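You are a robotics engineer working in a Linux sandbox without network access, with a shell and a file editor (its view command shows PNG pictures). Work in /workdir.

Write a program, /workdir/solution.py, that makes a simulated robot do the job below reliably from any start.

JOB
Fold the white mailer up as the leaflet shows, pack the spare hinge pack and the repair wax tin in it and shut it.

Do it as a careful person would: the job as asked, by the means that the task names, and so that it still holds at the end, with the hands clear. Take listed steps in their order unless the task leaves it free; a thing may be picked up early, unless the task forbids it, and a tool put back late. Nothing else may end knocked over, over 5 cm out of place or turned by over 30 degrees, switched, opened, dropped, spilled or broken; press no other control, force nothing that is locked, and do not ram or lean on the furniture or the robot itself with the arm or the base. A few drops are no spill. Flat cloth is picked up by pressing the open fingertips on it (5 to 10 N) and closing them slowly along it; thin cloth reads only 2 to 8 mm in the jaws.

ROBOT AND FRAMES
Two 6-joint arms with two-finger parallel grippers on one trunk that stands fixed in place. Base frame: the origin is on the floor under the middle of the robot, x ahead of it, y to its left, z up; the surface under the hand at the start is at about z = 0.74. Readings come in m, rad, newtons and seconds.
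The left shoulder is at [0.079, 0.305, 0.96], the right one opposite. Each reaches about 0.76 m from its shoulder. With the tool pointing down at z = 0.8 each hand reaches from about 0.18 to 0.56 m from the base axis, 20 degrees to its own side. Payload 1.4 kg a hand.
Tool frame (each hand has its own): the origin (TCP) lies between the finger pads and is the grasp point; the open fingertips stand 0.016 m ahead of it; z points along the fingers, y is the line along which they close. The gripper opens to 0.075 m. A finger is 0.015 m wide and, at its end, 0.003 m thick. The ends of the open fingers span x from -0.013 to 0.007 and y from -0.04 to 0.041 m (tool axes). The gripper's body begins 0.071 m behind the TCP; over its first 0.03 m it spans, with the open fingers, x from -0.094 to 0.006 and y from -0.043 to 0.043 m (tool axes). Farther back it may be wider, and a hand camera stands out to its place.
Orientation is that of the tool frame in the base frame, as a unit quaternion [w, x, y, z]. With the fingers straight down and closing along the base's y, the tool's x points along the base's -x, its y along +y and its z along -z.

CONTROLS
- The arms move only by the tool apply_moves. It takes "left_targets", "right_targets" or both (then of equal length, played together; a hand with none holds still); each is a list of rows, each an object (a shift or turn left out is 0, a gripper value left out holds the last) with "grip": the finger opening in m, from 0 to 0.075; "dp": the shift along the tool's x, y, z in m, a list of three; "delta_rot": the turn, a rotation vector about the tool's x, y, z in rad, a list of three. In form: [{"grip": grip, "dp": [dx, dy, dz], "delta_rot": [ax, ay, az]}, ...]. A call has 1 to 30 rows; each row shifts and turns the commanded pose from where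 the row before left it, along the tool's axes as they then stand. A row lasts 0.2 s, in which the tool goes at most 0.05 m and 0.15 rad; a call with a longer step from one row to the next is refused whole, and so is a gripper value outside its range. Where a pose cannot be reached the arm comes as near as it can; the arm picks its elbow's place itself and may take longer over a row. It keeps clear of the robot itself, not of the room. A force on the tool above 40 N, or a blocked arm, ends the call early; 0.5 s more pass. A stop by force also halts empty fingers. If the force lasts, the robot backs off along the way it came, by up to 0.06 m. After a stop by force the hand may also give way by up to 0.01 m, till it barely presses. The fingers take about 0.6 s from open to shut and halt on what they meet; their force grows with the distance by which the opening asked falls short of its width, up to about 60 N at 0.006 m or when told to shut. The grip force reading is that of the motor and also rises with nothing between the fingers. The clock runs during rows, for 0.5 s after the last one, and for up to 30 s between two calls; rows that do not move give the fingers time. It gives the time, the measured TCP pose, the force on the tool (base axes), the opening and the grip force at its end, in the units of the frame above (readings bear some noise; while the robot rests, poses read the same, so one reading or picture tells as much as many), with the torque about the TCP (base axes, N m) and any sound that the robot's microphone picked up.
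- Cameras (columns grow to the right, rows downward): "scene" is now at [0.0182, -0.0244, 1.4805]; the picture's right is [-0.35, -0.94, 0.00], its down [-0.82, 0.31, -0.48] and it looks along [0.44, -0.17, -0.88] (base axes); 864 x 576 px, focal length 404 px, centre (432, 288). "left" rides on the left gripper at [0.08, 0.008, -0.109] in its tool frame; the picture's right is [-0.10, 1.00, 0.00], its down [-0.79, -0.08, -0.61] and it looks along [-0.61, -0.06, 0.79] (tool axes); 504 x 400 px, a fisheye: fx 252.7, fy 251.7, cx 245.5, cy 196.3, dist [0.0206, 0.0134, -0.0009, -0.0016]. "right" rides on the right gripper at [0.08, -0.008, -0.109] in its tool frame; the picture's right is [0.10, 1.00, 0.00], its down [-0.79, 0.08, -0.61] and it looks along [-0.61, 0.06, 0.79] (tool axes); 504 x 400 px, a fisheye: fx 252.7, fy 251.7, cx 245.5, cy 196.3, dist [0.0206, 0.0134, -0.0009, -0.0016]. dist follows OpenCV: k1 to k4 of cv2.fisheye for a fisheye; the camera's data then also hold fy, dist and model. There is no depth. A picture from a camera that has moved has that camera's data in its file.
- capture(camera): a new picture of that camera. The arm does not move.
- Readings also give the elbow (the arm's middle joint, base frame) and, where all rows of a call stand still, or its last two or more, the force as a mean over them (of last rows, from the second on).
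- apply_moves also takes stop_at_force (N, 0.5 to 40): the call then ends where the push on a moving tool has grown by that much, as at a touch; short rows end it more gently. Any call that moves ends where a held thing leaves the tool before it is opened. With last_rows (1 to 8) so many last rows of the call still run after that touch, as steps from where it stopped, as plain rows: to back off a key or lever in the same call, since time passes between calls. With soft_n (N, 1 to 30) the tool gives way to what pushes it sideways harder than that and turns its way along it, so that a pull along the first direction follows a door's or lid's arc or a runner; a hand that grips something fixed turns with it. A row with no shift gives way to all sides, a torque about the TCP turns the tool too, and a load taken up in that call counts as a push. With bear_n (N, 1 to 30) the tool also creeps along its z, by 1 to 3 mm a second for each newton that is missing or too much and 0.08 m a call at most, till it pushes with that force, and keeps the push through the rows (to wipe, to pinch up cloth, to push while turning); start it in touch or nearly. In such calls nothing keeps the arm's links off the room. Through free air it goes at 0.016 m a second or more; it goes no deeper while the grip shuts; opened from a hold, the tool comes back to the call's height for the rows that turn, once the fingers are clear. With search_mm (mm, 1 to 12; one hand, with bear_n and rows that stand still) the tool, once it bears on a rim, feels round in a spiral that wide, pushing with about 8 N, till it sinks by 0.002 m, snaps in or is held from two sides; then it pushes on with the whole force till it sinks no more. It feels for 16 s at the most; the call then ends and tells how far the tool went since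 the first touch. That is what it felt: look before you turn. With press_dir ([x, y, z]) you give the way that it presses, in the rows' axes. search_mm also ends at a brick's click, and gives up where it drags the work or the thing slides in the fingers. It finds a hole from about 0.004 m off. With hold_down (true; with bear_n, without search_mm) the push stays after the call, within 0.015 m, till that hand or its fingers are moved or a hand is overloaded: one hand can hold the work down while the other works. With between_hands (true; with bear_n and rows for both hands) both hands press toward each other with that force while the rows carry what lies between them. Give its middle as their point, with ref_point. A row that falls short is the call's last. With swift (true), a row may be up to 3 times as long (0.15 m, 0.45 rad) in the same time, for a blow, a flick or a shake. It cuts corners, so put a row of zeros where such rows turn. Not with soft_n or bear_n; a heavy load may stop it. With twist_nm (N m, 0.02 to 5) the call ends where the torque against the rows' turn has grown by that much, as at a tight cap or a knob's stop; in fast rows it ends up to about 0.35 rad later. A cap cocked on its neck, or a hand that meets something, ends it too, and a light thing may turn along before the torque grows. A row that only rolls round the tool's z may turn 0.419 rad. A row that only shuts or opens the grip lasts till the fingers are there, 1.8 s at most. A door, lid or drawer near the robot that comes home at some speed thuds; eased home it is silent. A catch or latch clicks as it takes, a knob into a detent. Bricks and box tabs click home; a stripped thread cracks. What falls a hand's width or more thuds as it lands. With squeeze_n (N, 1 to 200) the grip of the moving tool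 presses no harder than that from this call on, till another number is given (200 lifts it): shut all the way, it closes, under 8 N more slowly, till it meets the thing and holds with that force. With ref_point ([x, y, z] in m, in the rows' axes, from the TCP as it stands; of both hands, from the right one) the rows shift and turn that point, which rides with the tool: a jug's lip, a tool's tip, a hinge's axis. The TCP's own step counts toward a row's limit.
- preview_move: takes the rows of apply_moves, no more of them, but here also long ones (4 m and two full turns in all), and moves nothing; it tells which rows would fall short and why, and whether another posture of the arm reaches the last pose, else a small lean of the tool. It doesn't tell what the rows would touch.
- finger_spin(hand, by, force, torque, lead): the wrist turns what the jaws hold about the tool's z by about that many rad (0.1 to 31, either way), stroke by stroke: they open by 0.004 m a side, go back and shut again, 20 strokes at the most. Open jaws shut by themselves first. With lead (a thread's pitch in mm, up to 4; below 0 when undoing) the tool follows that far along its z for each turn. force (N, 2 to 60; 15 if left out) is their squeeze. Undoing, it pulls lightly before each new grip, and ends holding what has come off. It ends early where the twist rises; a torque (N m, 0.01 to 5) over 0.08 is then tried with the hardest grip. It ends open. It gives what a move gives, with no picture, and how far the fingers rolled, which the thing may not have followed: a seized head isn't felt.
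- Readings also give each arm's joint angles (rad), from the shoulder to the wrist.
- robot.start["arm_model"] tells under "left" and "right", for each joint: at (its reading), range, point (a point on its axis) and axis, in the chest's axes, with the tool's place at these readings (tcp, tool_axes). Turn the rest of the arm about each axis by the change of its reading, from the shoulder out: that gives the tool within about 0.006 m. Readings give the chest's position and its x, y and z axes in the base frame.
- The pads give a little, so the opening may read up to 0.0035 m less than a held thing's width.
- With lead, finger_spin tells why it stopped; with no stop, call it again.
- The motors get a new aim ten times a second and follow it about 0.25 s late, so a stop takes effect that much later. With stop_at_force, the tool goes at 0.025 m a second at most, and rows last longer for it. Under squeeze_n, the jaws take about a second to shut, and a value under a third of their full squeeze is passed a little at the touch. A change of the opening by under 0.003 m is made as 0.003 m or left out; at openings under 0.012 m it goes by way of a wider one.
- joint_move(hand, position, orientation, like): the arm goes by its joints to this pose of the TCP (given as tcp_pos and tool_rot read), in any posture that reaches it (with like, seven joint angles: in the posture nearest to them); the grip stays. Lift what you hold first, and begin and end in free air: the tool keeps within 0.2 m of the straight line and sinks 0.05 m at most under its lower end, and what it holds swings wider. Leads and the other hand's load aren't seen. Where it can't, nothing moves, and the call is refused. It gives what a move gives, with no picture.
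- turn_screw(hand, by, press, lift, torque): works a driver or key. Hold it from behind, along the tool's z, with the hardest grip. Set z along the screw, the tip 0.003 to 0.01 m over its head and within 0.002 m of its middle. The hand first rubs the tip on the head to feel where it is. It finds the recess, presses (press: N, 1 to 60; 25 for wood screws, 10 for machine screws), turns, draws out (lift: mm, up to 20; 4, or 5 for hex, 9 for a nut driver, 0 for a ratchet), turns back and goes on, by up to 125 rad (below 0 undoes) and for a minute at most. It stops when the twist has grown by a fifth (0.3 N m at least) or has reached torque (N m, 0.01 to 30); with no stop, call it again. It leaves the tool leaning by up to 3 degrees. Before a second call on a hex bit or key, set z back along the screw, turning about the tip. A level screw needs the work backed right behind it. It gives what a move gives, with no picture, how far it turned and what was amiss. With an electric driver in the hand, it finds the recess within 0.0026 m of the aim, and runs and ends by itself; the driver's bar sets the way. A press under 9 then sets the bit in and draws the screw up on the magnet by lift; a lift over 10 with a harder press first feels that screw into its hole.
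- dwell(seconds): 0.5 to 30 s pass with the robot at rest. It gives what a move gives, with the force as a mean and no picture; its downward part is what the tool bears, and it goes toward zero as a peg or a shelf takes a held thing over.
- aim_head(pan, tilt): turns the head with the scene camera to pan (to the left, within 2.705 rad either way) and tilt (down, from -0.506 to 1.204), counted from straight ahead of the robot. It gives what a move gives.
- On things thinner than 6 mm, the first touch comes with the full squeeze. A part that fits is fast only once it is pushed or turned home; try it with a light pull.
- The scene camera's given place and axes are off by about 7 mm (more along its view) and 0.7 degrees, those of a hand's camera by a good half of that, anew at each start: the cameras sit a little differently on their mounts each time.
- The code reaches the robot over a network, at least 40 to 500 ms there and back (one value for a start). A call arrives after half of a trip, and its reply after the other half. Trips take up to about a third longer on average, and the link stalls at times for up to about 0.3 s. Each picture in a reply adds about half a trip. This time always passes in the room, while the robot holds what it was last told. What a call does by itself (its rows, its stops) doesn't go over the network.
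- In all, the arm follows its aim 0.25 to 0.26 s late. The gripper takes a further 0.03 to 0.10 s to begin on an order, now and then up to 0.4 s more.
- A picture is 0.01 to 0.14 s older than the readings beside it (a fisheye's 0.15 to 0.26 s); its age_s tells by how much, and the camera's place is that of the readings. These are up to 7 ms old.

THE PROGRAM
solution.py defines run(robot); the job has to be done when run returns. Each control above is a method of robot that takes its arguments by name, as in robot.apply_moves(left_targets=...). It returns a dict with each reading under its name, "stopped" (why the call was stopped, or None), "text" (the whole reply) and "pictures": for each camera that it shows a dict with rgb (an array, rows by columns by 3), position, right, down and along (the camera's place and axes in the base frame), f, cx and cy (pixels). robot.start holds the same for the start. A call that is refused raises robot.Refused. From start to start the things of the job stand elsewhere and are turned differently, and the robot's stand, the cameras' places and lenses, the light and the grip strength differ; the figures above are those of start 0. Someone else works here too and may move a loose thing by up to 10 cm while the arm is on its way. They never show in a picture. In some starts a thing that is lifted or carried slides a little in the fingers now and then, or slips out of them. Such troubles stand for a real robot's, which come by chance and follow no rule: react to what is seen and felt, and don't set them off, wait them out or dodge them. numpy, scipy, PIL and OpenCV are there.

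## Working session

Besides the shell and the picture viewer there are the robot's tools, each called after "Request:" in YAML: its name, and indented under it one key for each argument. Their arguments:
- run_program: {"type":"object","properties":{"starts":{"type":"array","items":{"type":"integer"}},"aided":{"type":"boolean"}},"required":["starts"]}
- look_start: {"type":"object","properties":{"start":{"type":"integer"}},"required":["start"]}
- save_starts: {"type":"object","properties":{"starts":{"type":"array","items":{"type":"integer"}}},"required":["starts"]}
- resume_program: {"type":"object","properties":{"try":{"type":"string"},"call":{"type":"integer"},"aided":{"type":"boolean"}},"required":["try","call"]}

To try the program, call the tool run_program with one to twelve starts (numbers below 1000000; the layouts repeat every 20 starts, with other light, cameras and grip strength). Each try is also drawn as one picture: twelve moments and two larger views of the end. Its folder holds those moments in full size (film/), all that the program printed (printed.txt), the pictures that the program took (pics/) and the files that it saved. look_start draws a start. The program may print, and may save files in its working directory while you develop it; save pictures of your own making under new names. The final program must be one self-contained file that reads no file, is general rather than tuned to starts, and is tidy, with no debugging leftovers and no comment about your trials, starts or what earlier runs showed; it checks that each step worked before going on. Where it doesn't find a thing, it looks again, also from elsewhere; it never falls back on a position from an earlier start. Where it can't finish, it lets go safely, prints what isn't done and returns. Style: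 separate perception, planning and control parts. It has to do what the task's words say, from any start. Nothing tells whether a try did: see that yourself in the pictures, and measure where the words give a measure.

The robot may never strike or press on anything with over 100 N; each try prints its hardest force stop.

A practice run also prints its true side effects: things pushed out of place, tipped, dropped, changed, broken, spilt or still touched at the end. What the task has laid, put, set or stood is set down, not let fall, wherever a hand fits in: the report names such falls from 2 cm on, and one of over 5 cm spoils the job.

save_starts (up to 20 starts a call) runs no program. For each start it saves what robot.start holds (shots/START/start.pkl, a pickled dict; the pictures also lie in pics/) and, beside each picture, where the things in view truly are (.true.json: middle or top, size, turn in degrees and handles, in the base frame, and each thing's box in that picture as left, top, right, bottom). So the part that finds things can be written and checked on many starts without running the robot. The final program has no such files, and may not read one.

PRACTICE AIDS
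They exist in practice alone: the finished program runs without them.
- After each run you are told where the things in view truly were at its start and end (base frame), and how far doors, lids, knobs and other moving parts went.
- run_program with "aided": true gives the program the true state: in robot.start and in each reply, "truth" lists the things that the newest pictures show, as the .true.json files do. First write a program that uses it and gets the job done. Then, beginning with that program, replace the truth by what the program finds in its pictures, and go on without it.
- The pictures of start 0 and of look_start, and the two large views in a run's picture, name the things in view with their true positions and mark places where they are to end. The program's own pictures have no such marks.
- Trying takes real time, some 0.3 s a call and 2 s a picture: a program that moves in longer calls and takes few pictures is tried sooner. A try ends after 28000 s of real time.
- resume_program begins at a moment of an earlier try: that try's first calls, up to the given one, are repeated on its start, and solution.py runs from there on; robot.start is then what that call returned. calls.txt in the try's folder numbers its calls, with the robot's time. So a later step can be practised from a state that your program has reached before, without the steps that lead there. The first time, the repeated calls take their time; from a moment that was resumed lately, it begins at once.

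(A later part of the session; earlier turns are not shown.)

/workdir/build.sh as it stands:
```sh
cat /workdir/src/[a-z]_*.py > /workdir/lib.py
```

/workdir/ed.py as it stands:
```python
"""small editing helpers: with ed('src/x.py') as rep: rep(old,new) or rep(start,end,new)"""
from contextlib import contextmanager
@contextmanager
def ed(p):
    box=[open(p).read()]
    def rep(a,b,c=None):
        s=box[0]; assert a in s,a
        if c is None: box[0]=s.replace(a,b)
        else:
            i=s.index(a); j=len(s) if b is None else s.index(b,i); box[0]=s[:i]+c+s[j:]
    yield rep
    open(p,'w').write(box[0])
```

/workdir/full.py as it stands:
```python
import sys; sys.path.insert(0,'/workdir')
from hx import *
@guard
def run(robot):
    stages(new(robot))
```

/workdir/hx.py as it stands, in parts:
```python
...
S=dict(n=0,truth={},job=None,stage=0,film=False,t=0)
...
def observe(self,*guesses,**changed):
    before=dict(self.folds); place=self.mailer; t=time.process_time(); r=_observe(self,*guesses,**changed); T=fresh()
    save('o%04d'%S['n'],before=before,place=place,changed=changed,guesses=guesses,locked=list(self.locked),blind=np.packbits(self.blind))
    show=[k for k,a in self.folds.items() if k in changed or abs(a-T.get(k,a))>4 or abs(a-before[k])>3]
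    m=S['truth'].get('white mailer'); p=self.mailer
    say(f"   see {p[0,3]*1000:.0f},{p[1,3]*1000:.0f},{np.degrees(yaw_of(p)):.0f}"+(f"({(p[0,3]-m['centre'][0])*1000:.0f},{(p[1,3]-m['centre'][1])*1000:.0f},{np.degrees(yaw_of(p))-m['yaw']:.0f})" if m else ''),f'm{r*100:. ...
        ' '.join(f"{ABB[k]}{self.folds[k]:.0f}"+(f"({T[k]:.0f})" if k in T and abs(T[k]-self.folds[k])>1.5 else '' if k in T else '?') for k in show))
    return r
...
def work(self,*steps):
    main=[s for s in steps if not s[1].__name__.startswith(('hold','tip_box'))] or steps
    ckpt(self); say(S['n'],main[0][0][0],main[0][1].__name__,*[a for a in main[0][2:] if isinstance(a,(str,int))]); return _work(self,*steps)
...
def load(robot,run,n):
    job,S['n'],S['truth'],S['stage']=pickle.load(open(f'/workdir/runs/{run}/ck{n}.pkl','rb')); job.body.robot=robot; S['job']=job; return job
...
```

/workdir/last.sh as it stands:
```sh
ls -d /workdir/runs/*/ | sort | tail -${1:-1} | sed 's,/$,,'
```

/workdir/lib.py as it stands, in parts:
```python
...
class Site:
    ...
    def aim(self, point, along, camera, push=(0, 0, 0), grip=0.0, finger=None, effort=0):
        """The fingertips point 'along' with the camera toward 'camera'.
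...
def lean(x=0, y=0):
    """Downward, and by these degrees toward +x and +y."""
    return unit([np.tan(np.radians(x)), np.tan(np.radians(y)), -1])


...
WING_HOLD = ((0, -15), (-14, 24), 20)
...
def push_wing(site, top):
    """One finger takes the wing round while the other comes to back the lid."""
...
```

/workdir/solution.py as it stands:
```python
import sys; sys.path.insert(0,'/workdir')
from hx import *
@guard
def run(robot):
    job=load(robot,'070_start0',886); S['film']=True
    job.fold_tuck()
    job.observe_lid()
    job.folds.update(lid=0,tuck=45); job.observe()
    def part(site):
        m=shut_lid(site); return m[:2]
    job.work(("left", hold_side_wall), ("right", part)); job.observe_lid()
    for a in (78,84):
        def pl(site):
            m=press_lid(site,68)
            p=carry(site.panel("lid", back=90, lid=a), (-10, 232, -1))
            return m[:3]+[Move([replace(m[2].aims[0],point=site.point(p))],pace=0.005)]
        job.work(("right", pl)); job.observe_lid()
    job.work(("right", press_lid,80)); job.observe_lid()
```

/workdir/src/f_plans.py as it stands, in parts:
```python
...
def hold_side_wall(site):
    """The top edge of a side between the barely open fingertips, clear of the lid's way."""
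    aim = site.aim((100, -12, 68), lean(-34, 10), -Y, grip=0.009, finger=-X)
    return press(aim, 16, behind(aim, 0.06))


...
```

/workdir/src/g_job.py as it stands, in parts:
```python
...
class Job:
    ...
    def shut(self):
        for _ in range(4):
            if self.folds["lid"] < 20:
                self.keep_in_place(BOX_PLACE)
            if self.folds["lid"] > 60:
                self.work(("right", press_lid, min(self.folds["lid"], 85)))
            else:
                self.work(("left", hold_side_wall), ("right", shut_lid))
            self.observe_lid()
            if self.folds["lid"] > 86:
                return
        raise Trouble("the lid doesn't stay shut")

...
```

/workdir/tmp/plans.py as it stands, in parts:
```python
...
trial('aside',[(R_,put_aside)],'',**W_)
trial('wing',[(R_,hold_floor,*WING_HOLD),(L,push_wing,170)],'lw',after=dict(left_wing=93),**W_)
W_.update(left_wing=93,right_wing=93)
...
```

Request:
resume_program:
  try: "070_start0"
  call: 886
  aided: true

```text
start 0: the program ran to its end; ended at 2371 s after 224 calls; force stops 0; side effects: none; picture: runs/071_start0/film.png
truly, at the start (base frame, m): white mailer middle [0.388, -0.162, 0.741], turned -52.0 degrees; spare hinge pack middle [0.351, 0.258, 0.75], turned 98.0 degrees; white mailer inside top [0.391, -0.16, 0.743], turned -52.0 degrees; repair wax tin middle [0.471, -0.55, 0.749], turned -140.0 degrees; white mailer front wall middle [0.309, -0.223, 0.741], turned to 0.0 degrees (shut 90.0, open 0.0); white mailer right front ear middle [0.392, -0.329, 0.741], turned to -0.0 degrees (shut 90.0, open 0.0); white mailer right outer wall middle [0.474, -0.274, 0.741], turned to 0.0 degrees (shut 90.0, open 0.0); white mailer right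 wall top middle [0.495, -0.303, 0.741], turned to 0.0 degrees (shut 90.0, open 0.0); white mailer left front ear middle [0.228, -0.115, 0.741], turned to -0.0 degrees (shut 90.0, open 0.0); white mailer right inner wall middle [0.517, -0.331, 0.741], turned to 0.0 degrees (shut 90.0, open 0.0); white mailer left outer wall middle [0.302, -0.051, 0.741], turned to 0.0 degrees (shut 90.0, open 0.0); white mailer back wall middle [0.466, -0.102, 0.741], turned to -0.0 degrees (shut 90.0, open 0.0); white mailer right back ear middle [0.547, -0.21, 0.741], turned to 0.0 degrees (shut 90.0, open 0.0); white mailer left wall top middle [0.28, -0.022, 0.741], turned to 0.0 degrees (shut 90.0, open 0.0); white mailer left back ear middle [0.383, 0.004, 0.741], turned to 0.0 degrees (shut 90.0, open 0.0); white mailer left inner wall middle [0.258, 0.006, 0.741], turned to 0.0 degrees (shut 90.0, open 0.0)
truly, at the end (base frame, m): white mailer middle [0.466, 0.094, 0.741], turned -99.0 degrees; spare hinge pack middle [0.465, 0.133, 0.753], turned -5.0 degrees; white mailer inside top [0.47, 0.094, 0.743], turned -99.0 degrees; repair wax tin middle [0.457, 0.056, 0.752], turned -105.0 degrees; white mailer left front ear middle [0.446, 0.203, 0.772], turned to 89.6 degrees (shut 90.0, open 0.0); white mailer left lid wing middle [0.477, 0.191, 0.823], turned to 89.2 degrees (shut 90.0, open 0.0); white mailer left wall top middle [0.481, 0.198, 0.807], turned to 89.9 degrees (shut 90.0, open 0.0); white mailer tuck flap middle [0.394, 0.105, 0.876], turned to 37.8 degrees (shut 90.0, open 0.0); white mailer left outer wall middle [0.482, 0.202, 0.774], turned to 89.6 degrees (shut 90.0, open 0.0); white mailer left inner wall middle [0.481, 0.194, 0.774], turned to 89.5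 degrees (shut 90.0, open 0.0)
truly, parts that move: white mailer front wall turns from 90 (shut) to 0 (open) degrees: 0 at the start, 0 to 151.7 on the way, 91.1 at the end; white mailer right front ear turns from 90 (shut) to 0 (open) degrees: -0 at the start, -45 to 170.5 on the way, 89.6 at the end; white mailer right outer wall turns from 90 (shut) to 0 (open) degrees: 0 at the start, -4.7 to 90.4 on the way, 89.6 at the end; white mailer right wall top turns from 90 (shut) to 0 (open) degrees: 0 at the start, 0 to 98.5 on the way, 88.1 at the end; white mailer left front ear turns from 90 (shut) to 0 (open) degrees: -0 at the start, -44.4 to 172 on the way, 89.6 at the end; white mailer right inner wall turns from 90 (shut) to 0 (open) degrees: 0 at the start, 0 to 111.8 on the way, 91.3 at the end; white mailer left outer wall turns from 90 (shut) to 0 (open) degrees: 0 at the start, -0.2 to 90.4 on the way, 89.6 at the end; white mailer back wall turns from 90 (shut) to 0 (open) degrees: -0 at the start, -0 to 148.7 on the way, 91.2 at the end
```

```bash
cd /workdir && ls runs | tail -5 && cut -c1-170 runs/071_start0/trace.txt | head -150; ls runs/071_start0/s*.pkl
```

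```text
069_start15
070_start0
070_start15
070_start7
071_start0
886 r bend_tuck 83
      888 m0 l[134,-26,115] m[1,-5,-2] P[0,0,0] F[0,0,2] w9.1  @388,-3,741,-93
      890 m1 l[106,-14,76] m[1,-1,1] P[0,0,0] F[1,1,2] w9.1  @388,-3,741,-93
      892 m2 l[106,-14,68] m[5,-2,0] P[0,0,-3] F[3,-1,8] w9.4  @388,-3,741,-93
      894 m3 l[107,-15,67] m[7,-3,-1] P[0,0,-8] F[3,1,12] w9.4  @388,-3,741,-93
      896 m4 l[107,-16,64] m[7,-4,-3] P[0,0,-16] F[3,2,21] w9.9  @388,-4,741,-93
      901 m0 r[66,74,226] m[0,0,-2] P[0,0,0] F[0,0,2] w51.7  @388,-4,741,-93
      903 m1 r[66,74,224] m[0,0,-4] P[0,0,0] F[3,-3,2] w2.1  @388,-4,741,-93
      906 m2 r[66,38,201] m[0,-4,0] P[0,0,0] F[1,-1,4] w2.1 L2 T78 @388,-4,741,-93
      908 m3 r[101,40,235] m[-1,1,2] P[0,0,0] F[-1,3,-1] w34.6 T40 @388,-4,741,-93
      back 910 r[182,14,264] m[1,2,-1] P[0,0,0] F[-1,1,-3] w34.6 T40 @388,-4,741,-93
      back 915 l[156,-25,139] m[-1,4,0] P[0,0,0] F[-1,0,-2] w9.1 T40 @388,-4,741,-93
   see 381,-6,-93(-7,-2,0) m64 B92? T34?
920 r bend_tuck 85
      922 m0 l[136,-26,113] m[3,-5,-4] P[0,0,0] F[0,0,1] w9.1 B89 T40 @388,-4,741,-93
      924 m1 l[106,-13,76] m[1,0,2] P[0,0,0] F[0,1,2] w9.1 B89 T40 @388,-4,741,-93
      926 m2 l[106,-15,68] m[6,-2,0] P[0,0,-3] F[3,0,7] w9.3 B89 T40 @388,-4,741,-93
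      928 m3 l[107,-15,67] m[7,-3,-1] P[0,0,-8] F[3,1,12] w9.4 B89 T40 @388,-4,741,-93
      930 m4 l[108,-16,65] m[8,-4,-3] P[0,0,-16] F[4,1,20] w9.9 B89 T40 @388,-4,741,-93
      934 m0 r[65,43,222] m[-1,-1,0] P[0,0,0] F[0,-4,1] w49.4 B89 T40 @388,-4,741,-93
      936 m1 r[65,45,226] m[-1,1,3] P[0,0,0] F[1,-5,1] w2.1 B90 L2 @388,-4,741,-93
      938 m2 r[65,29,199] m[-1,-1,0] P[0,0,0] F[1,0,4] w2.1 B90 L2 T84 @388,-4,741,-93
      940 m3 r[100,28,232] m[-2,3,2] P[0,0,0] F[-1,4,-2] w35.0 B90 L1 T45 @388,-4,741,-93
      back 942 r[180,5,263] m[0,7,3] P[0,0,0] F[-1,0,-2] w35.0 B90 L1 T45 @388,-4,741,-93
      back 947 l[155,-25,140] m[-2,4,1] P[0,0,0] F[0,0,-2] w9.1 B90 L1 T45 @388,-4,741,-93
   see 381,-6,-93(-7,-2,-0) m79 T46?
   see 381,-6,-93(-7,-2,-0) m79 
      955 m0 r[191,21,160] m[1,1,0] P[0,0,0] F[-2,-5,-1] w75.0 L1 @388,-4,741,-93
      back 958 r[259,21,220] m[1,5,0] P[0,0,0] F[-3,-4,-2] w75.0 L1 T45 @388,-4,741,-93
   side L-2 T30 {'lid': 1, 'tuck': 45}
   see 381,-6,-93(-7,-2,-0) m79 
963 r part
      965 m0 l[137,-26,117] m[3,-5,0] P[0,0,0] F[-1,0,1] w9.1  @388,-4,741,-93
      967 m1 l[105,-14,76] m[1,0,2] P[0,0,0] F[2,0,1] w9.1  @388,-4,741,-93
      969 m2 l[106,-15,68] m[6,-3,0] P[0,0,-3] F[3,-1,6] w9.4  @388,-4,741,-93
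      971 m3 l[107,-15,67] m[7,-3,-1] P[0,0,-8] F[3,1,11] w9.6  @388,-4,741,-93
      973 m4 l[107,-16,65] m[7,-4,-3] P[0,0,-16] F[3,1,18] w9.9  @388,-4,741,-93
      976 m0 r[-9,48,233] m[1,0,-5] P[0,0,0] F[-4,7,4] w72.0  @388,-4,741,-93
        979 r[-8,20,220] m[2,0,-1] P[-1,0,-1] F[0,3,0] w72.0 L8 T49 @388,-4,741,-93
        982 r[-11,-15,203] m[-1,2,0] P[-1,-1,-1] F[0,1,3] w71.8 L20 T56 @388,-4,741,-93
        984 r[-11,-47,178] m[-1,1,3] P[-1,-1,-2] F[-3,6,3] w44.6 L32 T62 @388,-4,741,-93
        986 r[-11,-67,152] m[-1,-3,2] P[-1,1,-3] F[-3,3,3] w52.6 L44 T62 @388,-4,741,-93
        989 r[-11,-72,128] m[-1,-3,-2] P[0,2,-3] F[3,-6,1] w57.4 L51 T70 @388,-4,741,-93
        991 r[-9,-69,114] m[1,-1,0] P[0,3,-3] F[-3,0,2] w57.4 L55 T81 @388,-4,741,-93
        993 r[-9,-63,103] m[1,-1,-1] P[0,4,-3] F[-3,-1,2] w54.7 L58 T93 @388,-4,741,-93
        995 r[-9,-53,98] m[1,2,2] P[-1,4,-4] F[-2,-2,1] w49.1 L58 T109 @388,-4,741,-93
        997 r[-9,-54,86] m[1,2,-2] P[0,3,-2] F[0,-2,3] w52.3 L64 T110 @388,-4,741,-93
        999 r[-10,-57,80] m[0,1,1] P[0,3,-2] F[0,-4,4] w55.4 L66 T108 @388,-4,741,-93
        1002 r[-12,-56,73] m[-2,2,2] P[-2,2,-3] F[5,-3,2] w57.9 L68 T110 @388,-4,741,-93
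      back 1004 r[20,-88,150] m[-3,6,3] P[0,0,0] F[-3,3,0] w57.6 L40 T64 @388,-5,741,-93
      back 1009 l[158,-27,140] m[1,2,1] P[0,0,0] F[-2,-2,-3] w9.1 L40 T64 @388,-5,741,-93
   see 382,-5,-93(-6,-0,0) m80 L90? T98?
      1016 m0 r[189,22,160] m[-1,2,0] P[0,0,0] F[-1,-3,0] w74.6 L40 T64 @388,-5,741,-93
      back 1019 r[257,20,218] m[1,3,-2] P[0,0,0] F[-3,-5,-1] w74.6  @388,-5,741,-93
   side L41 T61 {'lid': 40, 'tuck': 64}
1023 r pl
      1025 m0 r[6,-28,142] m[16,-2,-4] P[0,0,0] F[2,0,3] w71.5 L48 @418,83,742,-98
      1029 m1 r[-11,-26,113] m[-1,0,-2] P[0,0,0] F[5,-3,1] w71.5 L51 T65 @430,101,741,-98
      1031 m2 r[-6,-34,93] m[4,-8,-13] P[0,0,-3] F[0,0,2] w71.5 L52 T66 @431,102,741,-99
      1033 m3 r[-1,-39,77] m[9,-8,-13] P[0,0,-3] F[0,0,3] w71.5 L51 T67 @431,102,741,-99
      back 1035 r[21,-63,163] m[-9,5,7] P[0,0,0] F[0,1,-2] w71.5  @431,102,741,-99
   see 425,100,-99(-6,-2,0) m75 
      1042 m0 r[190,18,159] m[0,-2,-1] P[0,0,0] F[1,0,2] w74.6 T64 @431,102,741,-99
      back 1045 r[253,18,221] m[-4,5,2] P[0,0,0] F[-1,0,-2] w74.6 T64 @431,102,741,-99
   side L41 T44 {'lid': 40, 'tuck': 64}
1049 r pl
      1051 m0 r[-5,-28,145] m[5,-2,-2] P[0,0,0] F[6,-3,-1] w71.7 L49 T63 @431,103,741,-99
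      1056 m1 r[-15,-26,119] m[-5,0,4] P[0,0,0] F[4,-5,5] w73.3 L63 T53 @439,106,741,-100
  ! 1058 stopped in row 4 (right hand): the held thing left the tool; the commanded pose is now the measured one
      1059 m2 r[-9,-34,82] m[1,-8,-25] P[0,0,-3] F[-2,0,4] w71.5 L84 T19 @448,100,741,-99
      1061 m3 r[-7,-34,71] m[3,0,-8] P[0,0,-3] F[-1,-2,12] w71.0 L88 T18 @449,99,741,-99
      back 1063 r[33,-55,134] m[8,7,-16] P[0,0,0] F[-4,2,0] w70.9 L58 T40 @448,98,741,-98
   see 443,96,-98(-5,-2,-0) m68 L52? T51(41)
      1070 m0 r[190,18,159] m[0,-2,-1] P[0,0,0] F[0,-5,0] w73.9 T41 rw89 @448,98,741,-98
      back 1073 r[254,17,222] m[-3,4,2] P[0,0,0] F[0,0,-2] w73.9  @448,98,741,-98
   side L54 T41 {'lid': 54, 'tuck': 41}
1077 r press_lid 80
      1079 m0 r[-6,-36,124] m[4,-3,-3] P[0,0,0] F[5,-3,0] w73.9 L61 T48 @449,99,741,-99
      1084 m1 r[-9,-29,94] m[1,4,0] P[0,0,0] F[-5,2,0] w71.4 L78 T23 @466,94,741,-99
      1086 m2 r[-5,-32,74] m[5,1,-12] P[0,0,-3] F[-2,0,4] w71.2 L87 T37 @466,94,741,-99
      1088 m3 r[-4,-32,74] m[6,1,-13] P[0,0,-4] F[0,0,7] w71.2 L87 T37 @466,94,741,-99
      1090 m4 r[-7,-33,73] m[3,1,4] P[0,0,-5] F[6,-5,9] w71.0 L87 T37 @466,94,741,-99
      1092 m5 r[-6,-35,70] m[4,-1,4] P[0,0,-12] F[1,-3,21] w71.0 L88 T28 @466,94,741,-99
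      1094 m6 r[-6,-33,73] m[4,1,7] P[0,0,0] F[0,-2,11] w70.9 L88 T28 @466,94,741,-99
      back 1096 r[26,-33,151] m[-1,7,-4] P[0,0,0] F[0,-1,-2] w71.2 T38 @466,94,741,-99
   see 460,93,-99(-6,-1,0) m75 T36(38)
      1103 m0 r[190,21,161] m[0,1,1] P[0,0,0] F[0,-4,0] w74.2  @466,94,741,-99
      back 1106 r[255,21,224] m[-2,5,3] P[0,0,0] F[-1,1,-2] w74.2  @466,94,741,-99
   side L57 T37 {'lid': 55, 'tuck': 38}
runs/071_start0/s0962.pkl
runs/071_start0/s1023.pkl
runs/071_start0/s1049.pkl
runs/071_start0/s1077.pkl
runs/071_start0/s1110.pkl
```

```bash
cd /workdir && cat > tmp/e.py <<'EOF'
import sys; sys.path.insert(0,'/workdir')
from ed import ed
with ed('src/f_plans.py') as rep:
    rep('''site.aim((100, -12, 68), lean(-34, 10)''','''site.aim((99, -12, 68), lean(-34, 10)''')
with ed('src/g_job.py') as rep:
    rep('''self.folds["lid"] > 60:''','''self.folds["lid"] > 66:''')
EOF
python tmp/e.py; sh build.sh; cp full.py solution.py
```

```text
(no output)
```

Request:
run_program:
  starts: [16,19,17]
  aided: true

```text
start 16: the program ran to its end; ended at 2035 s after 941 calls; force stops 0; side effects: none; picture: runs/072_start16/film.png
truly, at the start (base frame, m): white mailer middle [0.445, -0.268, 0.741], turned 9.0 degrees; spare hinge pack middle [0.372, 0.167, 0.75], turned 140.0 degrees; white mailer inside top [0.444, -0.264, 0.743], turned 9.0 degrees; repair wax tin middle [0.437, -0.516, 0.749], turned 80.0 degrees; white mailer left lid wing middle [0.293, -0.093, 0.741], turned to 0.0 degrees (shut 90.0, open 0.0); white mailer tuck flap middle [0.398, 0.018, 0.741], turned to -0.0 degrees (shut 90.0, open 0.0); white mailer lid middle [0.413, -0.075, 0.741], turned to 0.0 degrees (shut 90.0, open 0.0); white mailer left front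 ear middle [0.328, -0.387, 0.741], turned to -0.0 degrees (shut 90.0, open 0.0); white mailer left back ear middle [0.296, -0.194, 0.741], turned to 0.0 degrees (shut 90.0, open 0.0); white mailer left wall top middle [0.27, -0.297, 0.741], turned to 0.0 degrees (shut 90.0, open 0.0); white mailer left inner wall middle [0.236, -0.303, 0.741], turned to 0.0 degrees (shut 90.0, open 0.0); white mailer left outer wall middle [0.306, -0.291, 0.741], turned to 0.0 degrees (shut 90.0, open 0.0); white mailer back wall middle [0.429, -0.171, 0.741], turned to -0.0 degrees (shut 90.0, open 0.0); white mailer front wall middle [0.461, -0.366, 0.741], turned to 0.0 degrees (shut 90.0, open 0.0); white mailer right lid wing middle [0.533, -0.054, 0.741], turned to 0.0 degrees (shut 90.0, open 0.0); white mailer right back ear middle [0.562, -0.15, 0.741], turned to 0.0 degrees (shut 90.0, open 0.0)
truly, at the end (base frame, m): white mailer middle [0.377, -0.002, 0.741], turned -90.0 degrees; spare hinge pack middle [0.378, 0.037, 0.753], turned 179.0 degrees; white mailer right wall top middle [0.377, -0.107, 0.807], turned to 88.1 degrees (shut 90.0, open 0.0); white mailer left wall top middle [0.377, 0.103, 0.806], turned to 93.0 degrees (shut 90.0, open 0.0)
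truly, parts that move: white mailer left lid wing turns from 90 (shut) to 0 (open) degrees: 0 at the start, 0 to 172 on the way, 99.5 at the end; white mailer tuck flap turns from 90 (shut) to 0 (open) degrees: -0 at the start, -0.1 to 110.4 on the way, 88.1 at the end; white mailer lid turns from 90 (shut) to 0 (open) degrees: 0 at the start, -2.1 to 91.5 on the way, 91.5 at the end; white mailer left front ear turns from 90 (shut) to 0 (open) degrees: -0 at the start, -58.3 to 170.6 on the way, 89.6 at the end; white mailer left back ear turns from 90 (shut) to 0 (open) degrees: 0 at the start, -25.5 to 172 on the way, 89.6 at the end; white mailer left wall top turns from 90 (shut) to 0 (open) degrees: 0 at the start, -0.4 to 99.2 on the way, 93 at the end; white mailer left inner wall turns from 90 (shut) to 0 (open) degrees: 0 at the start, -0.2 to 106.4 on the way, 86.3 at the end; white mailer left outer wall turns from 90 (shut) to 0 (open) degrees: 0 at the start, -1.1 to 90.4 on the way, 89.6 at the end

start 19: the program ran to its end; ended at 1690 s after 795 calls; force stops 0; side effects: none; picture: runs/072_start19/film.png
truly, at the start (base frame, m): white mailer middle [0.5, 0.026, 0.741], turned -152.0 degrees; spare hinge pack middle [0.38, 0.516, 0.75], turned -134.0 degrees; white mailer inside top [0.501, 0.023, 0.743], turned -152.0 degrees; repair wax tin middle [0.349, -0.179, 0.749], turned -159.0 degrees; white mailer right inner wall middle [0.311, -0.072, 0.741], turned to 0.0 degrees (shut 90.0, open 0.0); white mailer right wall top middle [0.343, -0.056, 0.741], turned to 0.0 degrees (shut 90.0, open 0.0); white mailer right outer wall middle [0.375, -0.039, 0.741], turned to 0.0 degrees (shut 90.0, open 0.0); white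 mailer right front ear middle [0.335, 0.051, 0.741], turned to -0.0 degrees (shut 90.0, open 0.0); white mailer right back ear middle [0.425, -0.123, 0.741], turned to 0.0 degrees (shut 90.0, open 0.0); white mailer front wall middle [0.454, 0.114, 0.741], turned to 0.0 degrees (shut 90.0, open 0.0); white mailer right lid wing middle [0.484, -0.205, 0.741], turned to 0.0 degrees (shut 90.0, open 0.0); white mailer back wall middle [0.545, -0.062, 0.741], turned to -0.0 degrees (shut 90.0, open 0.0); white mailer left front ear middle [0.574, 0.175, 0.741], turned to -0.0 degrees (shut 90.0, open 0.0); white mailer lid middle [0.59, -0.148, 0.741], turned to 0.0 degrees (shut 90.0, open 0.0); white mailer left outer wall middle [0.625, 0.092, 0.741], turned to 0.0 degrees (shut 90.0, open 0.0); white mailer left wall top middle [0.656, 0.108, 0.741], turned to 0.0 degrees (shut 90.0, open 0.0)
truly, at the end (base frame, m): white mailer middle [0.383, -0.006, 0.741], turned -91.0 degrees; spare hinge pack middle [0.382, 0.035, 0.753], turned 179.0 degrees; white mailer right wall top middle [0.381, -0.111, 0.807], turned to 90.1 degrees (shut 90.0, open 0.0); white mailer left wall top middle [0.384, 0.1, 0.806], turned to 93.2 degrees (shut 90.0, open 0.0)
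truly, parts that move: white mailer right inner wall turns from 90 (shut) to 0 (open) degrees: 0 at the start, 0 to 109 on the way, 89.2 at the end; white mailer right wall top turns from 90 (shut) to 0 (open) degrees: 0 at the start, 0 to 99.1 on the way, 90.1 at the end; white mailer right outer wall turns from 90 (shut) to 0 (open) degrees: 0 at the start, -5.2 to 90.4 on the way, 89.6 at the end; white mailer right front ear turns from 90 (shut) to 0 (open) degrees: -0 at the start, -68.2 to 171.9 on the way, 89.6 at the end; white mailer right back ear turns from 90 (shut) to 0 (open) degrees: 0 at the start, -28.3 to 171.8 on the way, 89.6 at the end; white mailer front wall turns from 90 (shut) to 0 (open) degrees: 0 at the start, 0 to 158.4 on the way, 89.5 at the end; white mailer right lid wing turns from 90 (shut) to 0 (open) degrees: 0 at the start, 0 to 169.4 on the way, 89.7 at the end; white mailer back wall turns from 90 (shut) to 0 (open) degrees: -0 at the start, -0 to 148.5 on the way, 90.5 at the end

start 17: the program ran to its end; ended at 1527 s after 722 calls; force stops 0; side effects: none; picture: runs/072_start17/film.png
truly, at the start (base frame, m): white mailer middle [0.276, -0.03, 0.741], turned -110.0 degrees; spare hinge pack middle [0.236, 0.277, 0.75], turned -169.0 degrees; white mailer inside top [0.28, -0.032, 0.743], turned -110.0 degrees; repair wax tin middle [0.329, -0.445, 0.749], turned -57.0 degrees; white mailer right back ear middle [0.322, -0.191, 0.741], turned to 0.0 degrees (shut 90.0, open 0.0); white mailer right lid wing middle [0.42, -0.212, 0.741], turned to 0.0 degrees (shut 90.0, open 0.0); white mailer left outer wall middle [0.324, 0.102, 0.741], turned to 0.0 degrees (shut 90.0, open 0.0); white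 mailer left front ear middle [0.23, 0.13, 0.741], turned to -0.0 degrees (shut 90.0, open 0.0); white mailer front wall middle [0.183, 0.003, 0.741], turned to 0.0 degrees (shut 90.0, open 0.0); white mailer right outer wall middle [0.228, -0.163, 0.741], turned to 0.0 degrees (shut 90.0, open 0.0); white mailer left wall top middle [0.336, 0.136, 0.741], turned to 0.0 degrees (shut 90.0, open 0.0); white mailer right wall top middle [0.215, -0.197, 0.741], turned to 0.0 degrees (shut 90.0, open 0.0); white mailer right inner wall middle [0.203, -0.23, 0.741], turned to 0.0 degrees (shut 90.0, open 0.0); white mailer left inner wall middle [0.348, 0.169, 0.741], turned to 0.0 degrees (shut 90.0, open 0.0); white mailer back wall middle [0.369, -0.064, 0.741], turned to -0.0 degrees (shut 90.0, open 0.0); white mailer left back ear middle [0.414, 0.063, 0.741], turned to 0.0 degrees (shut 90.0, open 0.0)
truly, at the end (base frame, m): white mailer middle [0.38, -0.009, 0.741], turned -90.0 degrees; spare hinge pack middle [0.383, 0.031, 0.753], turned 180.0 degrees; white mailer right wall top middle [0.38, -0.114, 0.807], turned to 90.4 degrees (shut 90.0, open 0.0); white mailer right outer wall middle [0.38, -0.118, 0.774], turned to 89.6 degrees (shut 90.0, open 0.0)
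truly, parts that move: white mailer right back ear turns from 90 (shut) to 0 (open) degrees: 0 at the start, -28.4 to 170.7 on the way, 89.6 at the end; white mailer right lid wing turns from 90 (shut) to 0 (open) degrees: 0 at the start, 0 to 168.8 on the way, 89.1 at the end; white mailer left outer wall turns from 90 (shut) to 0 (open) degrees: 0 at the start, -0.2 to 90.4 on the way, 89.6 at the end; white mailer left front ear turns from 90 (shut) to 0 (open) degrees: -0 at the start, -64.2 to 171.5 on the way, 89.6 at the end; white mailer front wall turns from 90 (shut) to 0 (open) degrees: 0 at the start, 0 to 157.3 on the way, 89.3 at the end; white mailer right outer wall turns from 90 (shut) to 0 (open) degrees: 0 at the start, -6.9 to 90.4 on the way, 89.6 at the end; white mailer left wall top turns from 90 (shut) to 0 (open) degrees: 0 at the start, -0.4 to 98.9 on the way, 93 at the end; white mailer right wall top turns from 90 (shut) to 0 (open) degrees: 0 at the start, 0 to 98.9 on the way, 90.4 at the end
```

```bash
cd /workdir && cat p.sh && sh p.sh 3 | paste -sd' ' | sed 's/ == /\n\n== /g; s/  */ /g'
```

```text
for d in $(./last.sh ${1:-1}); do echo "== $d"; tr -s ' ' < $d/printed.txt; done
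== /workdir/runs/072_start16 see 377,42,-89(12,5,-0) m94 269 r lift_wall front see 377,42,-89(12,5,-0) m93 F15? rfe12 301 r push_front_wall see 378,42,-89(12,5,-0) m81 F87? rfe-30 lfe-30 341 l hold_front_wall see 351,0,-98(12,5,-0) m88 F88? 357 r lift_wall back see 350,-1,-98(11,4,-0) m89 B24? rbe2(17) 389 r push_back_wall see 350,-0,-99(12,5,-1) m89 B84? rbe-4 lbe-9? 421 l hold_front_wall see 387,-0,-91(12,6,0) m88 F87? 436 r push_back_ear 168 see 386,-1,-91(12,5,-0) m88 B71? rbe92? 463 r push_front_ear 168 see 383,-2,-91(12,5,-0) m89 B71? rfe92 487 l push_back_ear 168 see 379,1,-91(12,5,-0) m81 B67? lbe95? 513 l push_front_ear 168 see 379,-1,-92(12,6,-1) m87 B67? lfe95(92) lbe98? 537 l straighten_back_wall see 382,-0,-90(12,5,-0) m84 B84? 549 r lift_side see 385,-1,-91(11,6,-1) m85 ro8 rt13 573 l straighten_back_wall see 388,-1,-90(12,5,-0) m86 B84? 585 r roll_side see 386,2,-90(12,6,-1) m86 ro89? rt84(70) ri16? 619 r seat_side see 386,1,-89(12,5,-0) m87 rt90(70) 630 r lock_side see 383,-1,-89(13,5,0) m87 rt90(75) 647 r seat_side ! 651 heard: click, click see 382,-1,-89(12,4,-0) m86 B88? 658 l lift_side see 379,-1,-90(12,4,0) m88 lo4 lt15 682 l roll_side see 378,-6,-91(13,5,-0) m84 lo89? lt54(78) li45? 712 l seat_side ! 717 heard: click, click see 378,-6,-91(13,5,-0) m92 724 pack left 724 l hold_front_wall see 388,3,-90(12,5,-0) m91 F89? see 389,3,-90(13,5,-0) m92 at [-34. -11. 13.] 179.0 0 759 pack right see 389,3,-90(13,5,-0) m92 at [ 45. -11. 12.] 105.0 0 779 l push_wing 170 see 389,3,-90(13,4,-0) m92 lw78 801 l push_wing 174 see 389,4,-90(13,5,-0) m91 lw82 824 l push_wing 177 see 389,4,-90(13,5,-0) m86 lw101? 847 r push_wing 170 see 389,4,-90(12,5,-0) m81 rw92? 872 r bend_tuck 83 see 389,4,-90(12,6,-0) m78 T39? 896 r shut_lid see 389,3,-90(12,5,-0) m83 L59? T108? side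 L90 T75 {'lid': 92, 'tuck': 0} END 941 t2035 @377,-2,741,-90 

== /workdir/runs/072_start17 see 370,37,-88(2,6,-1) m91 174 r lift_wall front see 370,37,-88(2,6,0) m90 F13? rfe16(18) 203 r push_front_wall see 372,37,-87(2,7,-0) m69 F88? rfe-30 lfe-32 244 l hold_front_wall see 354,-0,-98(1,6,0) m68 F89? 257 r lift_wall back see 354,-1,-98(2,6,-0) m68 B24? rbe2(17) 287 r push_back_wall see 353,-1,-98(1,6,-0) m66 B83? rw3 rbe-2 lbe-9? 319 l hold_front_wall see 388,-0,-90(2,7,-0) m67 F89? 331 r push_back_ear 168 see 388,-1,-90(2,7,-0) m67 B74? rbe90? 354 r push_front_ear 168 see 388,-1,-90(2,7,-0) m70 B74? rfe92 375 l push_back_ear 168 see 387,-1,-90(2,6,-0) m68 B73? lbe91? 399 l push_front_ear 168 see 388,-1,-91(2,6,0) m72 B73? lfe96? 420 l straighten_back_wall see 388,1,-90(2,7,-0) m74 B84? 432 r lift_side see 392,-1,-90(3,6,0) m74 ro13 rt9(5) ri-2(1) 455 r roll_side see 387,2,-89(3,7,-0) m66 ro88? rt53(78) ri53? 486 r seat_side ! 490 heard: click, click see 387,1,-89(3,6,0) m71 B88? 497 l lift_side see 386,3,-90(2,6,0) m71 lo8? lt13 523 l roll_side see 381,-2,-90(2,6,-0) m73 lo88? lt54? li42? 553 l seat_side ! 557 heard: click, click see 382,-1,-91(3,7,-1) m80 564 pack left see 382,-1,-91(3,7,-1) m83 at [-33. 0. 13.] 180.0 0 584 pack right see 382,-1,-91(3,7,-1) m82 at [50. -1. 12.] -31.0 0 605 l push_wing 170 see 382,-1,-91(3,7,-1) m82 lw89? 630 r push_wing 170 see 382,-2,-91(2,6,-1) m76 rw90? 654 r bend_tuck 83 see 383,-3,-91(3,5,-1) m60 T39? 677 r shut_lid see 383,-4,-90(3,4,-0) m51 L57? T108? side L90 T75 {'lid': 91, 'tuck': 0} END 722 t1527 @380,-8,741,-90 

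== /workdir/runs/072_start19 see 372,41,-88(8,-2,-1) m91 213 r lift_wall front see 372,41,-88(9,-2,-1) m90 F14? rfe12(15) 243 r push_front_wall see 373,41,-87(9,-2,-1) m84 F89? rfe-31 lfe-32 284 l hold_front_wall see 353,1,-98(8,-1,-1) m80 F89? 297 r lift_wall back see 349,0,-99(2,-1,-1) m91 O23? F85? B23? rbe12? 329 r push_back_wall see 349,1,-100(8,-2,-1) m79 O0? B84? rbe-5 lbe-10? 364 l hold_front_wall see 386,4,-90(8,-2,-1) m83 F89? 382 r push_back_ear 168 see 385,4,-89(7,-2,-0) m83 B73? rbe92? 406 r push_front_ear 168 see 387,4,-90(9,-2,-1) m82 B73? rfe94(91) 428 l push_back_ear 168 see 385,4,-90(7,-2,-1) m78 B73? lbe99? 451 l push_front_ear 168 see 385,4,-90(8,-3,-1) m84 B73? lfe94(92) 473 l straighten_back_wall see 386,4,-89(8,-3,-1) m84 B85? 484 r lift_side see 385,6,-89(8,-2,-1) m87 ro6? rt14 508 r roll_side ! 528 heard: click, click see 383,10,-88(8,-2,-1) m80 B87? ro88? rt82? ri18? 539 r seat_side see 383,10,-88(8,-3,-1) m84 550 l hold_front_wall see 389,-1,-90(8,-3,-0) m86 F89? 563 l lift_side see 392,-0,-91(8,-2,-1) m85 lo6 lt14 589 l roll_side ! 611 heard: click, click see 390,-7,-92(8,-3,-1) m80 lo88? lt47(80) li47? 622 l seat_side see 390,-8,-92(8,-3,-1) m88 633 pack left see 390,-8,-92(8,-3,-1) m90 at [-42. -10. 13.] 179.0 0 655 pack right see 390,-8,-92(8,-3,-1) m90 at [37. -6. 12.] 179.0 0 675 l push_wing 170 see 390,-8,-92(8,-3,-1) m84 lw93? 698 r push_wing 170 see 390,-8,-92(8,-3,-1) m80 rw90? 724 r bend_tuck 83 see 391,-8,-92(9,-3,-1) m73 T40? 749 r shut_lid see 391,-9,-92(9,-4,-1) m72 L59? T108? side L91 T75 {'lid': 92, 'tuck': 0} END 795 t1690 @382,-5,741,-91 
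```

View /workdir/runs/072_start16/film.png

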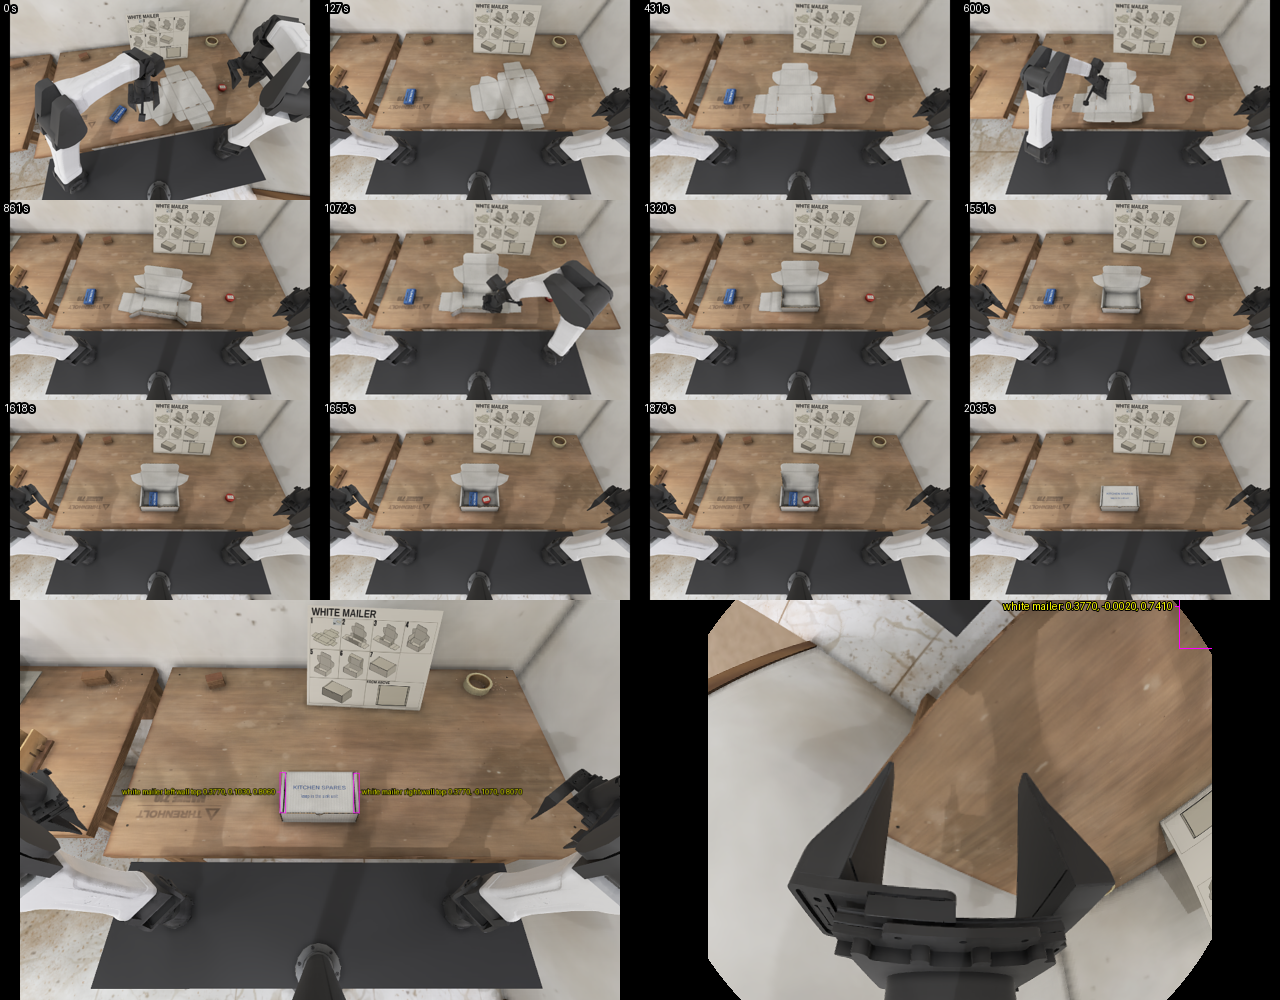

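```bash
cd /workdir && sed -n '/^779 l push_wing/,/^872 r/p' runs/072_start16/trace.txt | grep -v ' r\[.* w0.0' | cut -c1-120; sed -n '/^713 l push_wing/,/^758 r/p' runs/070_start7/trace.txt | grep ' l\[' | cut -c1-120;  sed -n '/^675 l push_wing/,/^698 r/p' runs/072_start19/trace.txt | grep ' l\[' | cut -c1-120
```

```text
779 l push_wing 170
      787 m0 l[202,86,145] m[1,0,-1] P[0,0,0] F[-2,-5,0] w0.0 
      788 m1 l[141,85,127] m[0,-2,0] P[0,0,0] F[2,6,-1] w0.0 
      789 m2 l[89,25,129] m[2,-1,1] P[-2,1,0] F[3,4,-2] w54.5 
      790 m3 l[62,44,126] m[3,-1,-2] P[0,0,0] F[3,-6,1] w26.9 
      791 m4 l[58,60,125] m[4,1,-2] P[0,0,0] F[2,-4,0] w11.5 
      792 m5 l[145,8,148] m[-1,-2,-1] P[0,0,0] F[0,3,-1] w69.8 
   see 389,3,-90(13,4,-0) m92 lw78
801 l push_wing 174
      809 m0 l[178,29,151] m[-2,-2,2] P[0,0,0] F[-1,-4,1] w60.7 
      811 m1 l[119,31,130] m[-1,0,1] P[0,0,0] F[0,0,2] w60.7 
      812 m2 l[85,28,129] m[-2,1,0] P[-2,1,0] F[2,5,-2] w54.7 
      813 m3 l[64,45,126] m[4,-1,-2] P[0,0,0] F[2,-5,1] w26.9 
      814 m4 l[57,62,125] m[4,-1,-2] P[0,0,0] F[2,-6,1] w8.4 
      815 m5 l[146,14,149] m[-1,3,-1] P[0,0,0] F[1,5,-2] w69.6 
   see 389,4,-90(13,5,-0) m91 lw82
824 l push_wing 177
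      832 m0 l[176,26,150] m[0,-3,2] P[0,0,0] F[1,0,2] w66.5 
      834 m1 l[117,29,127] m[1,0,-2] P[0,0,0] F[2,0,2] w66.5 
      835 m2 l[83,28,131] m[-4,1,2] P[-2,1,0] F[2,4,-2] w54.5 
      836 m3 l[59,47,129] m[-1,2,1] P[0,0,0] F[1,-5,2] w27.1 
      837 m4 l[57,63,129] m[4,-2,2] P[0,0,0] F[6,-7,2] w8.4 
      838 m5 l[141,13,145] m[-5,3,-4] P[0,0,0] F[1,4,-2] w69.6 
   see 389,4,-90(13,5,-0) m86 lw101?
847 r push_wing 170
      849 m0 l[28,-59,91] m[5,-5,-1] P[0,0,0] F[1,0,2] w0.0 
      851 m1 l[1,-18,11] m[-1,1,1] P[0,0,0] F[3,-4,3] w0.0 
      852 m2 l[2,-18,6] m[2,-3,3] P[0,0,-3] F[5,-7,11] w0.0 
      853 m3 l[3,-19,5] m[3,-4,2] P[0,0,-8] F[5,-5,16] w0.0 
      854 m4 l[5,-23,0] m[5,-8,-2] P[0,0,-20] F[2,-3,26] w0.0 
      860 m2 r[87,28,134] m[0,1,4] P[-2,1,0] F[2,4,-2] w54.5 
      861 m3 r[65,45,130] m[5,-1,2] P[0,0,0] F[3,-5,2] w27.1 
      862 m4 r[57,60,130] m[3,-1,3] P[0,0,0] F[2,-5,0] w11.0 
      863 m5 r[146,11,155] m[-1,-1,6] P[0,0,0] F[2,5,-2] w69.8 
   see 389,4,-90(12,5,-0) m81 rw92?
872 r bend_tuck 83
      721 m0 l[201,86,147] m[0,0,1] P[0,0,0] F[-1,-9,1] w0.0 
      723 m1 l[141,86,128] m[0,0,1] P[0,0,0] F[-1,-6,2] w0.0 
      724 m2 l[88,24,128] m[1,-1,0] P[-2,1,0] F[3,4,-2] w54.2 
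      725 m3 l[65,45,126] m[5,0,-2] P[0,0,0] F[2,-6,2] w26.7 
      726 m4 l[60,58,127] m[6,-1,-1] P[0,0,0] F[1,-6,2] w11.5 
      727 m5 l[145,9,147] m[-1,-1,-1] P[0,0,0] F[1,5,-2] w69.8 
      744 m0 l[181,30,149] m[0,-2,1] P[0,0,0] F[-1,-5,0] w54.8 
      745 m1 l[122,32,127] m[0,0,-1] P[0,0,0] F[1,5,-2] w54.8 
      746 m2 l[84,27,130] m[-3,-1,1] P[-2,1,0] F[2,5,-2] w54.2 
      747 m3 l[63,48,128] m[3,2,0] P[0,0,0] F[2,-5,1] w26.5 
      748 m4 l[58,63,128] m[4,-1,0] P[0,0,0] F[2,-6,1] w9.7 
      749 m5 l[146,12,148] m[0,0,-1] P[0,0,0] F[1,5,-1] w70.3 
      683 m0 l[200,84,147] m[-1,-1,1] P[0,0,0] F[-2,-7,0] w0.0 
      685 m1 l[140,85,126] m[-1,0,0] P[0,0,0] F[1,6,-1] w0.0 
      686 m2 l[85,25,129] m[-2,-1,1] P[-2,1,0] F[3,4,-2] w54.0 
      687 m3 l[61,44,129] m[1,-1,2] P[0,0,0] F[2,-4,1] w27.2 
      688 m4 l[57,58,129] m[3,-1,2] P[0,0,0] F[3,-5,2] w11.0 
      689 m5 l[146,8,149] m[0,-2,1] P[0,0,0] F[0,4,-1] w70.5 
```

```bash
cd /workdir && cat > solution.py <<'EOF'
import sys; sys.path.insert(0,'/workdir')
from hx import *
def fine(site,top):
    out=[]
    for m in push_wing(site,top):
        out+=[replace(m,aims=[a]) for a in m.aims] if len(out)>=3 else [m]
    return out
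@guard
def run(robot):
    job=load(robot,'072_start16',779); S['film']=True
    job.work(('right', hold_floor, *WING_HOLD), ('left', fine, 170))
    job.observe({'left_wing': 93}, left_wing=(-10, 125))
EOF
```

```text
(no output)
```

Request:
resume_program:
  try: "072_start16"
  call: 779
  aided: true

```text
start 16: the program ran to its end; ended at 1722 s after 48 calls; force stops 0; side effects: none; picture: runs/073_start16/film.png
truly, at the start (base frame, m): white mailer middle [0.445, -0.268, 0.741], turned 9.0 degrees; spare hinge pack middle [0.372, 0.167, 0.75], turned 140.0 degrees; white mailer inside top [0.444, -0.264, 0.743], turned 9.0 degrees; repair wax tin middle [0.437, -0.516, 0.749], turned 80.0 degrees; white mailer left lid wing middle [0.293, -0.093, 0.741], turned to 0.0 degrees (shut 90.0, open 0.0); white mailer tuck flap middle [0.398, 0.018, 0.741], turned to -0.0 degrees (shut 90.0, open 0.0); white mailer lid middle [0.413, -0.075, 0.741], turned to 0.0 degrees (shut 90.0, open 0.0); white mailer left front ear middle [0.328, -0.387, 0.741], turned to -0.0 degrees (shut 90.0, open 0.0); white mailer left back ear middle [0.296, -0.194, 0.741], turned to 0.0 degrees (shut 90.0, open 0.0); white mailer left wall top middle [0.27, -0.297, 0.741], turned to 0.0 degrees (shut 90.0, open 0.0); white mailer left inner wall middle [0.236, -0.303, 0.741], turned to 0.0 degrees (shut 90.0, open 0.0); white mailer left outer wall middle [0.306, -0.291, 0.741], turned to 0.0 degrees (shut 90.0, open 0.0); white mailer back wall middle [0.429, -0.171, 0.741], turned to -0.0 degrees (shut 90.0, open 0.0); white mailer front wall middle [0.461, -0.366, 0.741], turned to 0.0 degrees (shut 90.0, open 0.0); white mailer right lid wing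 middle [0.533, -0.054, 0.741], turned to 0.0 degrees (shut 90.0, open 0.0); white mailer right back ear middle [0.562, -0.15, 0.741], turned to 0.0 degrees (shut 90.0, open 0.0)
truly, at the end (base frame, m): white mailer middle [0.376, -0.001, 0.741], turned -90.0 degrees; spare hinge pack middle [0.378, 0.037, 0.753], turned 179.0 degrees; white mailer inside top [0.38, -0.001, 0.743], turned -90.0 degrees; repair wax tin middle [0.377, -0.042, 0.752], turned 105.0 degrees; white mailer right lid wing middle [0.444, -0.123, 0.873], turned to 1.3 degrees (shut 90.0, open 0.0); white mailer left wall top middle [0.376, 0.104, 0.807], turned to 89.7 degrees (shut 90.0, open 0.0); white mailer left front ear middle [0.34, 0.104, 0.773], turned to 89.6 degrees (shut 90.0, open 0.0); white mailer right wall top middle [0.376, -0.107, 0.807], turned to 88.1 degrees (shut 90.0, open 0.0)
truly, parts that move: white mailer left lid wing turns from 90 (shut) to 0 (open) degrees: 0 at the start, 0 to 168.4 on the way, 94.1 at the end; white mailer tuck flap turns from 90 (shut) to 0 (open) degrees: -0 at the start, -0.1 to -0 on the way, -0.1 at the end; white mailer lid turns from 90 (shut) to 0 (open) degrees: 0 at the start, -2.1 to 4.5 on the way, -1.3 at the end; white mailer left front ear turns from 90 (shut) to 0 (open) degrees: -0 at the start, -58.3 to 170.6 on the way, 89.6 at the end; white mailer left back ear turns from 90 (shut) to 0 (open) degrees: 0 at the start, -25.5 to 172 on the way, 89.6 at the end; white mailer left wall top turns from 90 (shut) to 0 (open) degrees: 0 at the start, -0.4 to 99.2 on the way, 89.7 at the end; white mailer left inner wall turns from 90 (shut) to 0 (open) degrees: 0 at the start, -0.2 to 106.4 on the way, 89.7 at the end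; white mailer left outer wall turns from 90 (shut) to 0 (open) degrees: 0 at the start, -1.1 to 90.4 on the way, 89.6 at the end
```

```bash
cd /workdir && cut -c1-150 runs/073_start16/trace.txt; ls runs/073_start16/f*.pkl | wc -l
```

```text
779 l fine 170
      781 m0 r[26,-58,89] m[4,-3,-3] P[0,0,0] F[0,0,2] w0.0  @376,-2,741,-90
      783 m1 r[2,-19,9] m[0,-1,-1] P[0,0,0] F[2,-3,2] w0.0  @376,-2,741,-90
      785 m2 r[2,-19,6] m[2,-4,3] P[0,0,-3] F[5,-5,10] w0.0  @376,-2,741,-90
      787 m3 r[3,-20,5] m[3,-5,2] P[0,0,-8] F[5,-5,15] w0.0  @376,-2,741,-90
      789 m4 r[5,-24,1] m[5,-9,-2] P[0,0,-20] F[4,-4,26] w0.0  @376,-2,741,-90
      792 m0 l[202,87,145] m[1,1,-1] P[0,0,0] F[-1,-6,0] w0.0  @376,-2,741,-90
      795 m1 l[141,86,126] m[0,-1,0] P[0,0,0] F[-1,-6,0] w0.0  @376,-2,741,-90
      797 m2 l[87,25,129] m[0,-1,1] P[-2,1,0] F[3,4,-2] w54.7 lw112 @376,-2,741,-90
      799 m3 l[76,30,130] m[0,0,1] P[-1,1,0] F[3,4,0] w45.8 lw125 @376,-2,741,-90
      801 m4 l[68,36,129] m[1,-1,1] P[-1,1,0] F[3,-4,1] w36.0 lw137 @376,-2,741,-90
      803 m5 l[62,44,128] m[3,-2,0] P[0,0,0] F[2,-4,2] w26.6 lw150 @376,-2,741,-90
      805 m6 l[59,51,127] m[3,-2,0] P[0,0,0] F[2,-5,2] w19.2 lw160 @376,-2,741,-90
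      807 m7 l[57,59,127] m[3,-1,0] P[0,0,0] F[2,-6,1] w12.5 lw168 @376,-2,741,-90
      809 m8 l[63,36,126] m[-2,-3,-2] P[0,0,0] F[-1,5,-4] w32.6 L1 lw145 @376,-2,741,-90
      811 m9 l[80,26,129] m[-3,-1,0] P[0,0,0] F[0,5,-2] w51.1 lw119 @376,-2,741,-90
      813 m10 l[106,26,131] m[0,1,2] P[0,0,0] F[-2,-5,0] w70.1 lw94 @376,-1,741,-90
      815 m11 l[145,11,150] m[-1,1,1] P[0,0,0] F[0,4,0] w70.1 lw94 @376,-1,741,-90
      back 817 l[212,18,210] m[-1,4,1] P[0,0,0] F[-3,-4,0] w70.1  @376,-1,741,-90
      back 822 r[20,-57,86] m[-5,2,4] P[0,0,0] F[-3,3,-1] w0.0  @376,-1,741,-90
   see 389,4,-90(13,5,-0) m91 lw94?
19
```

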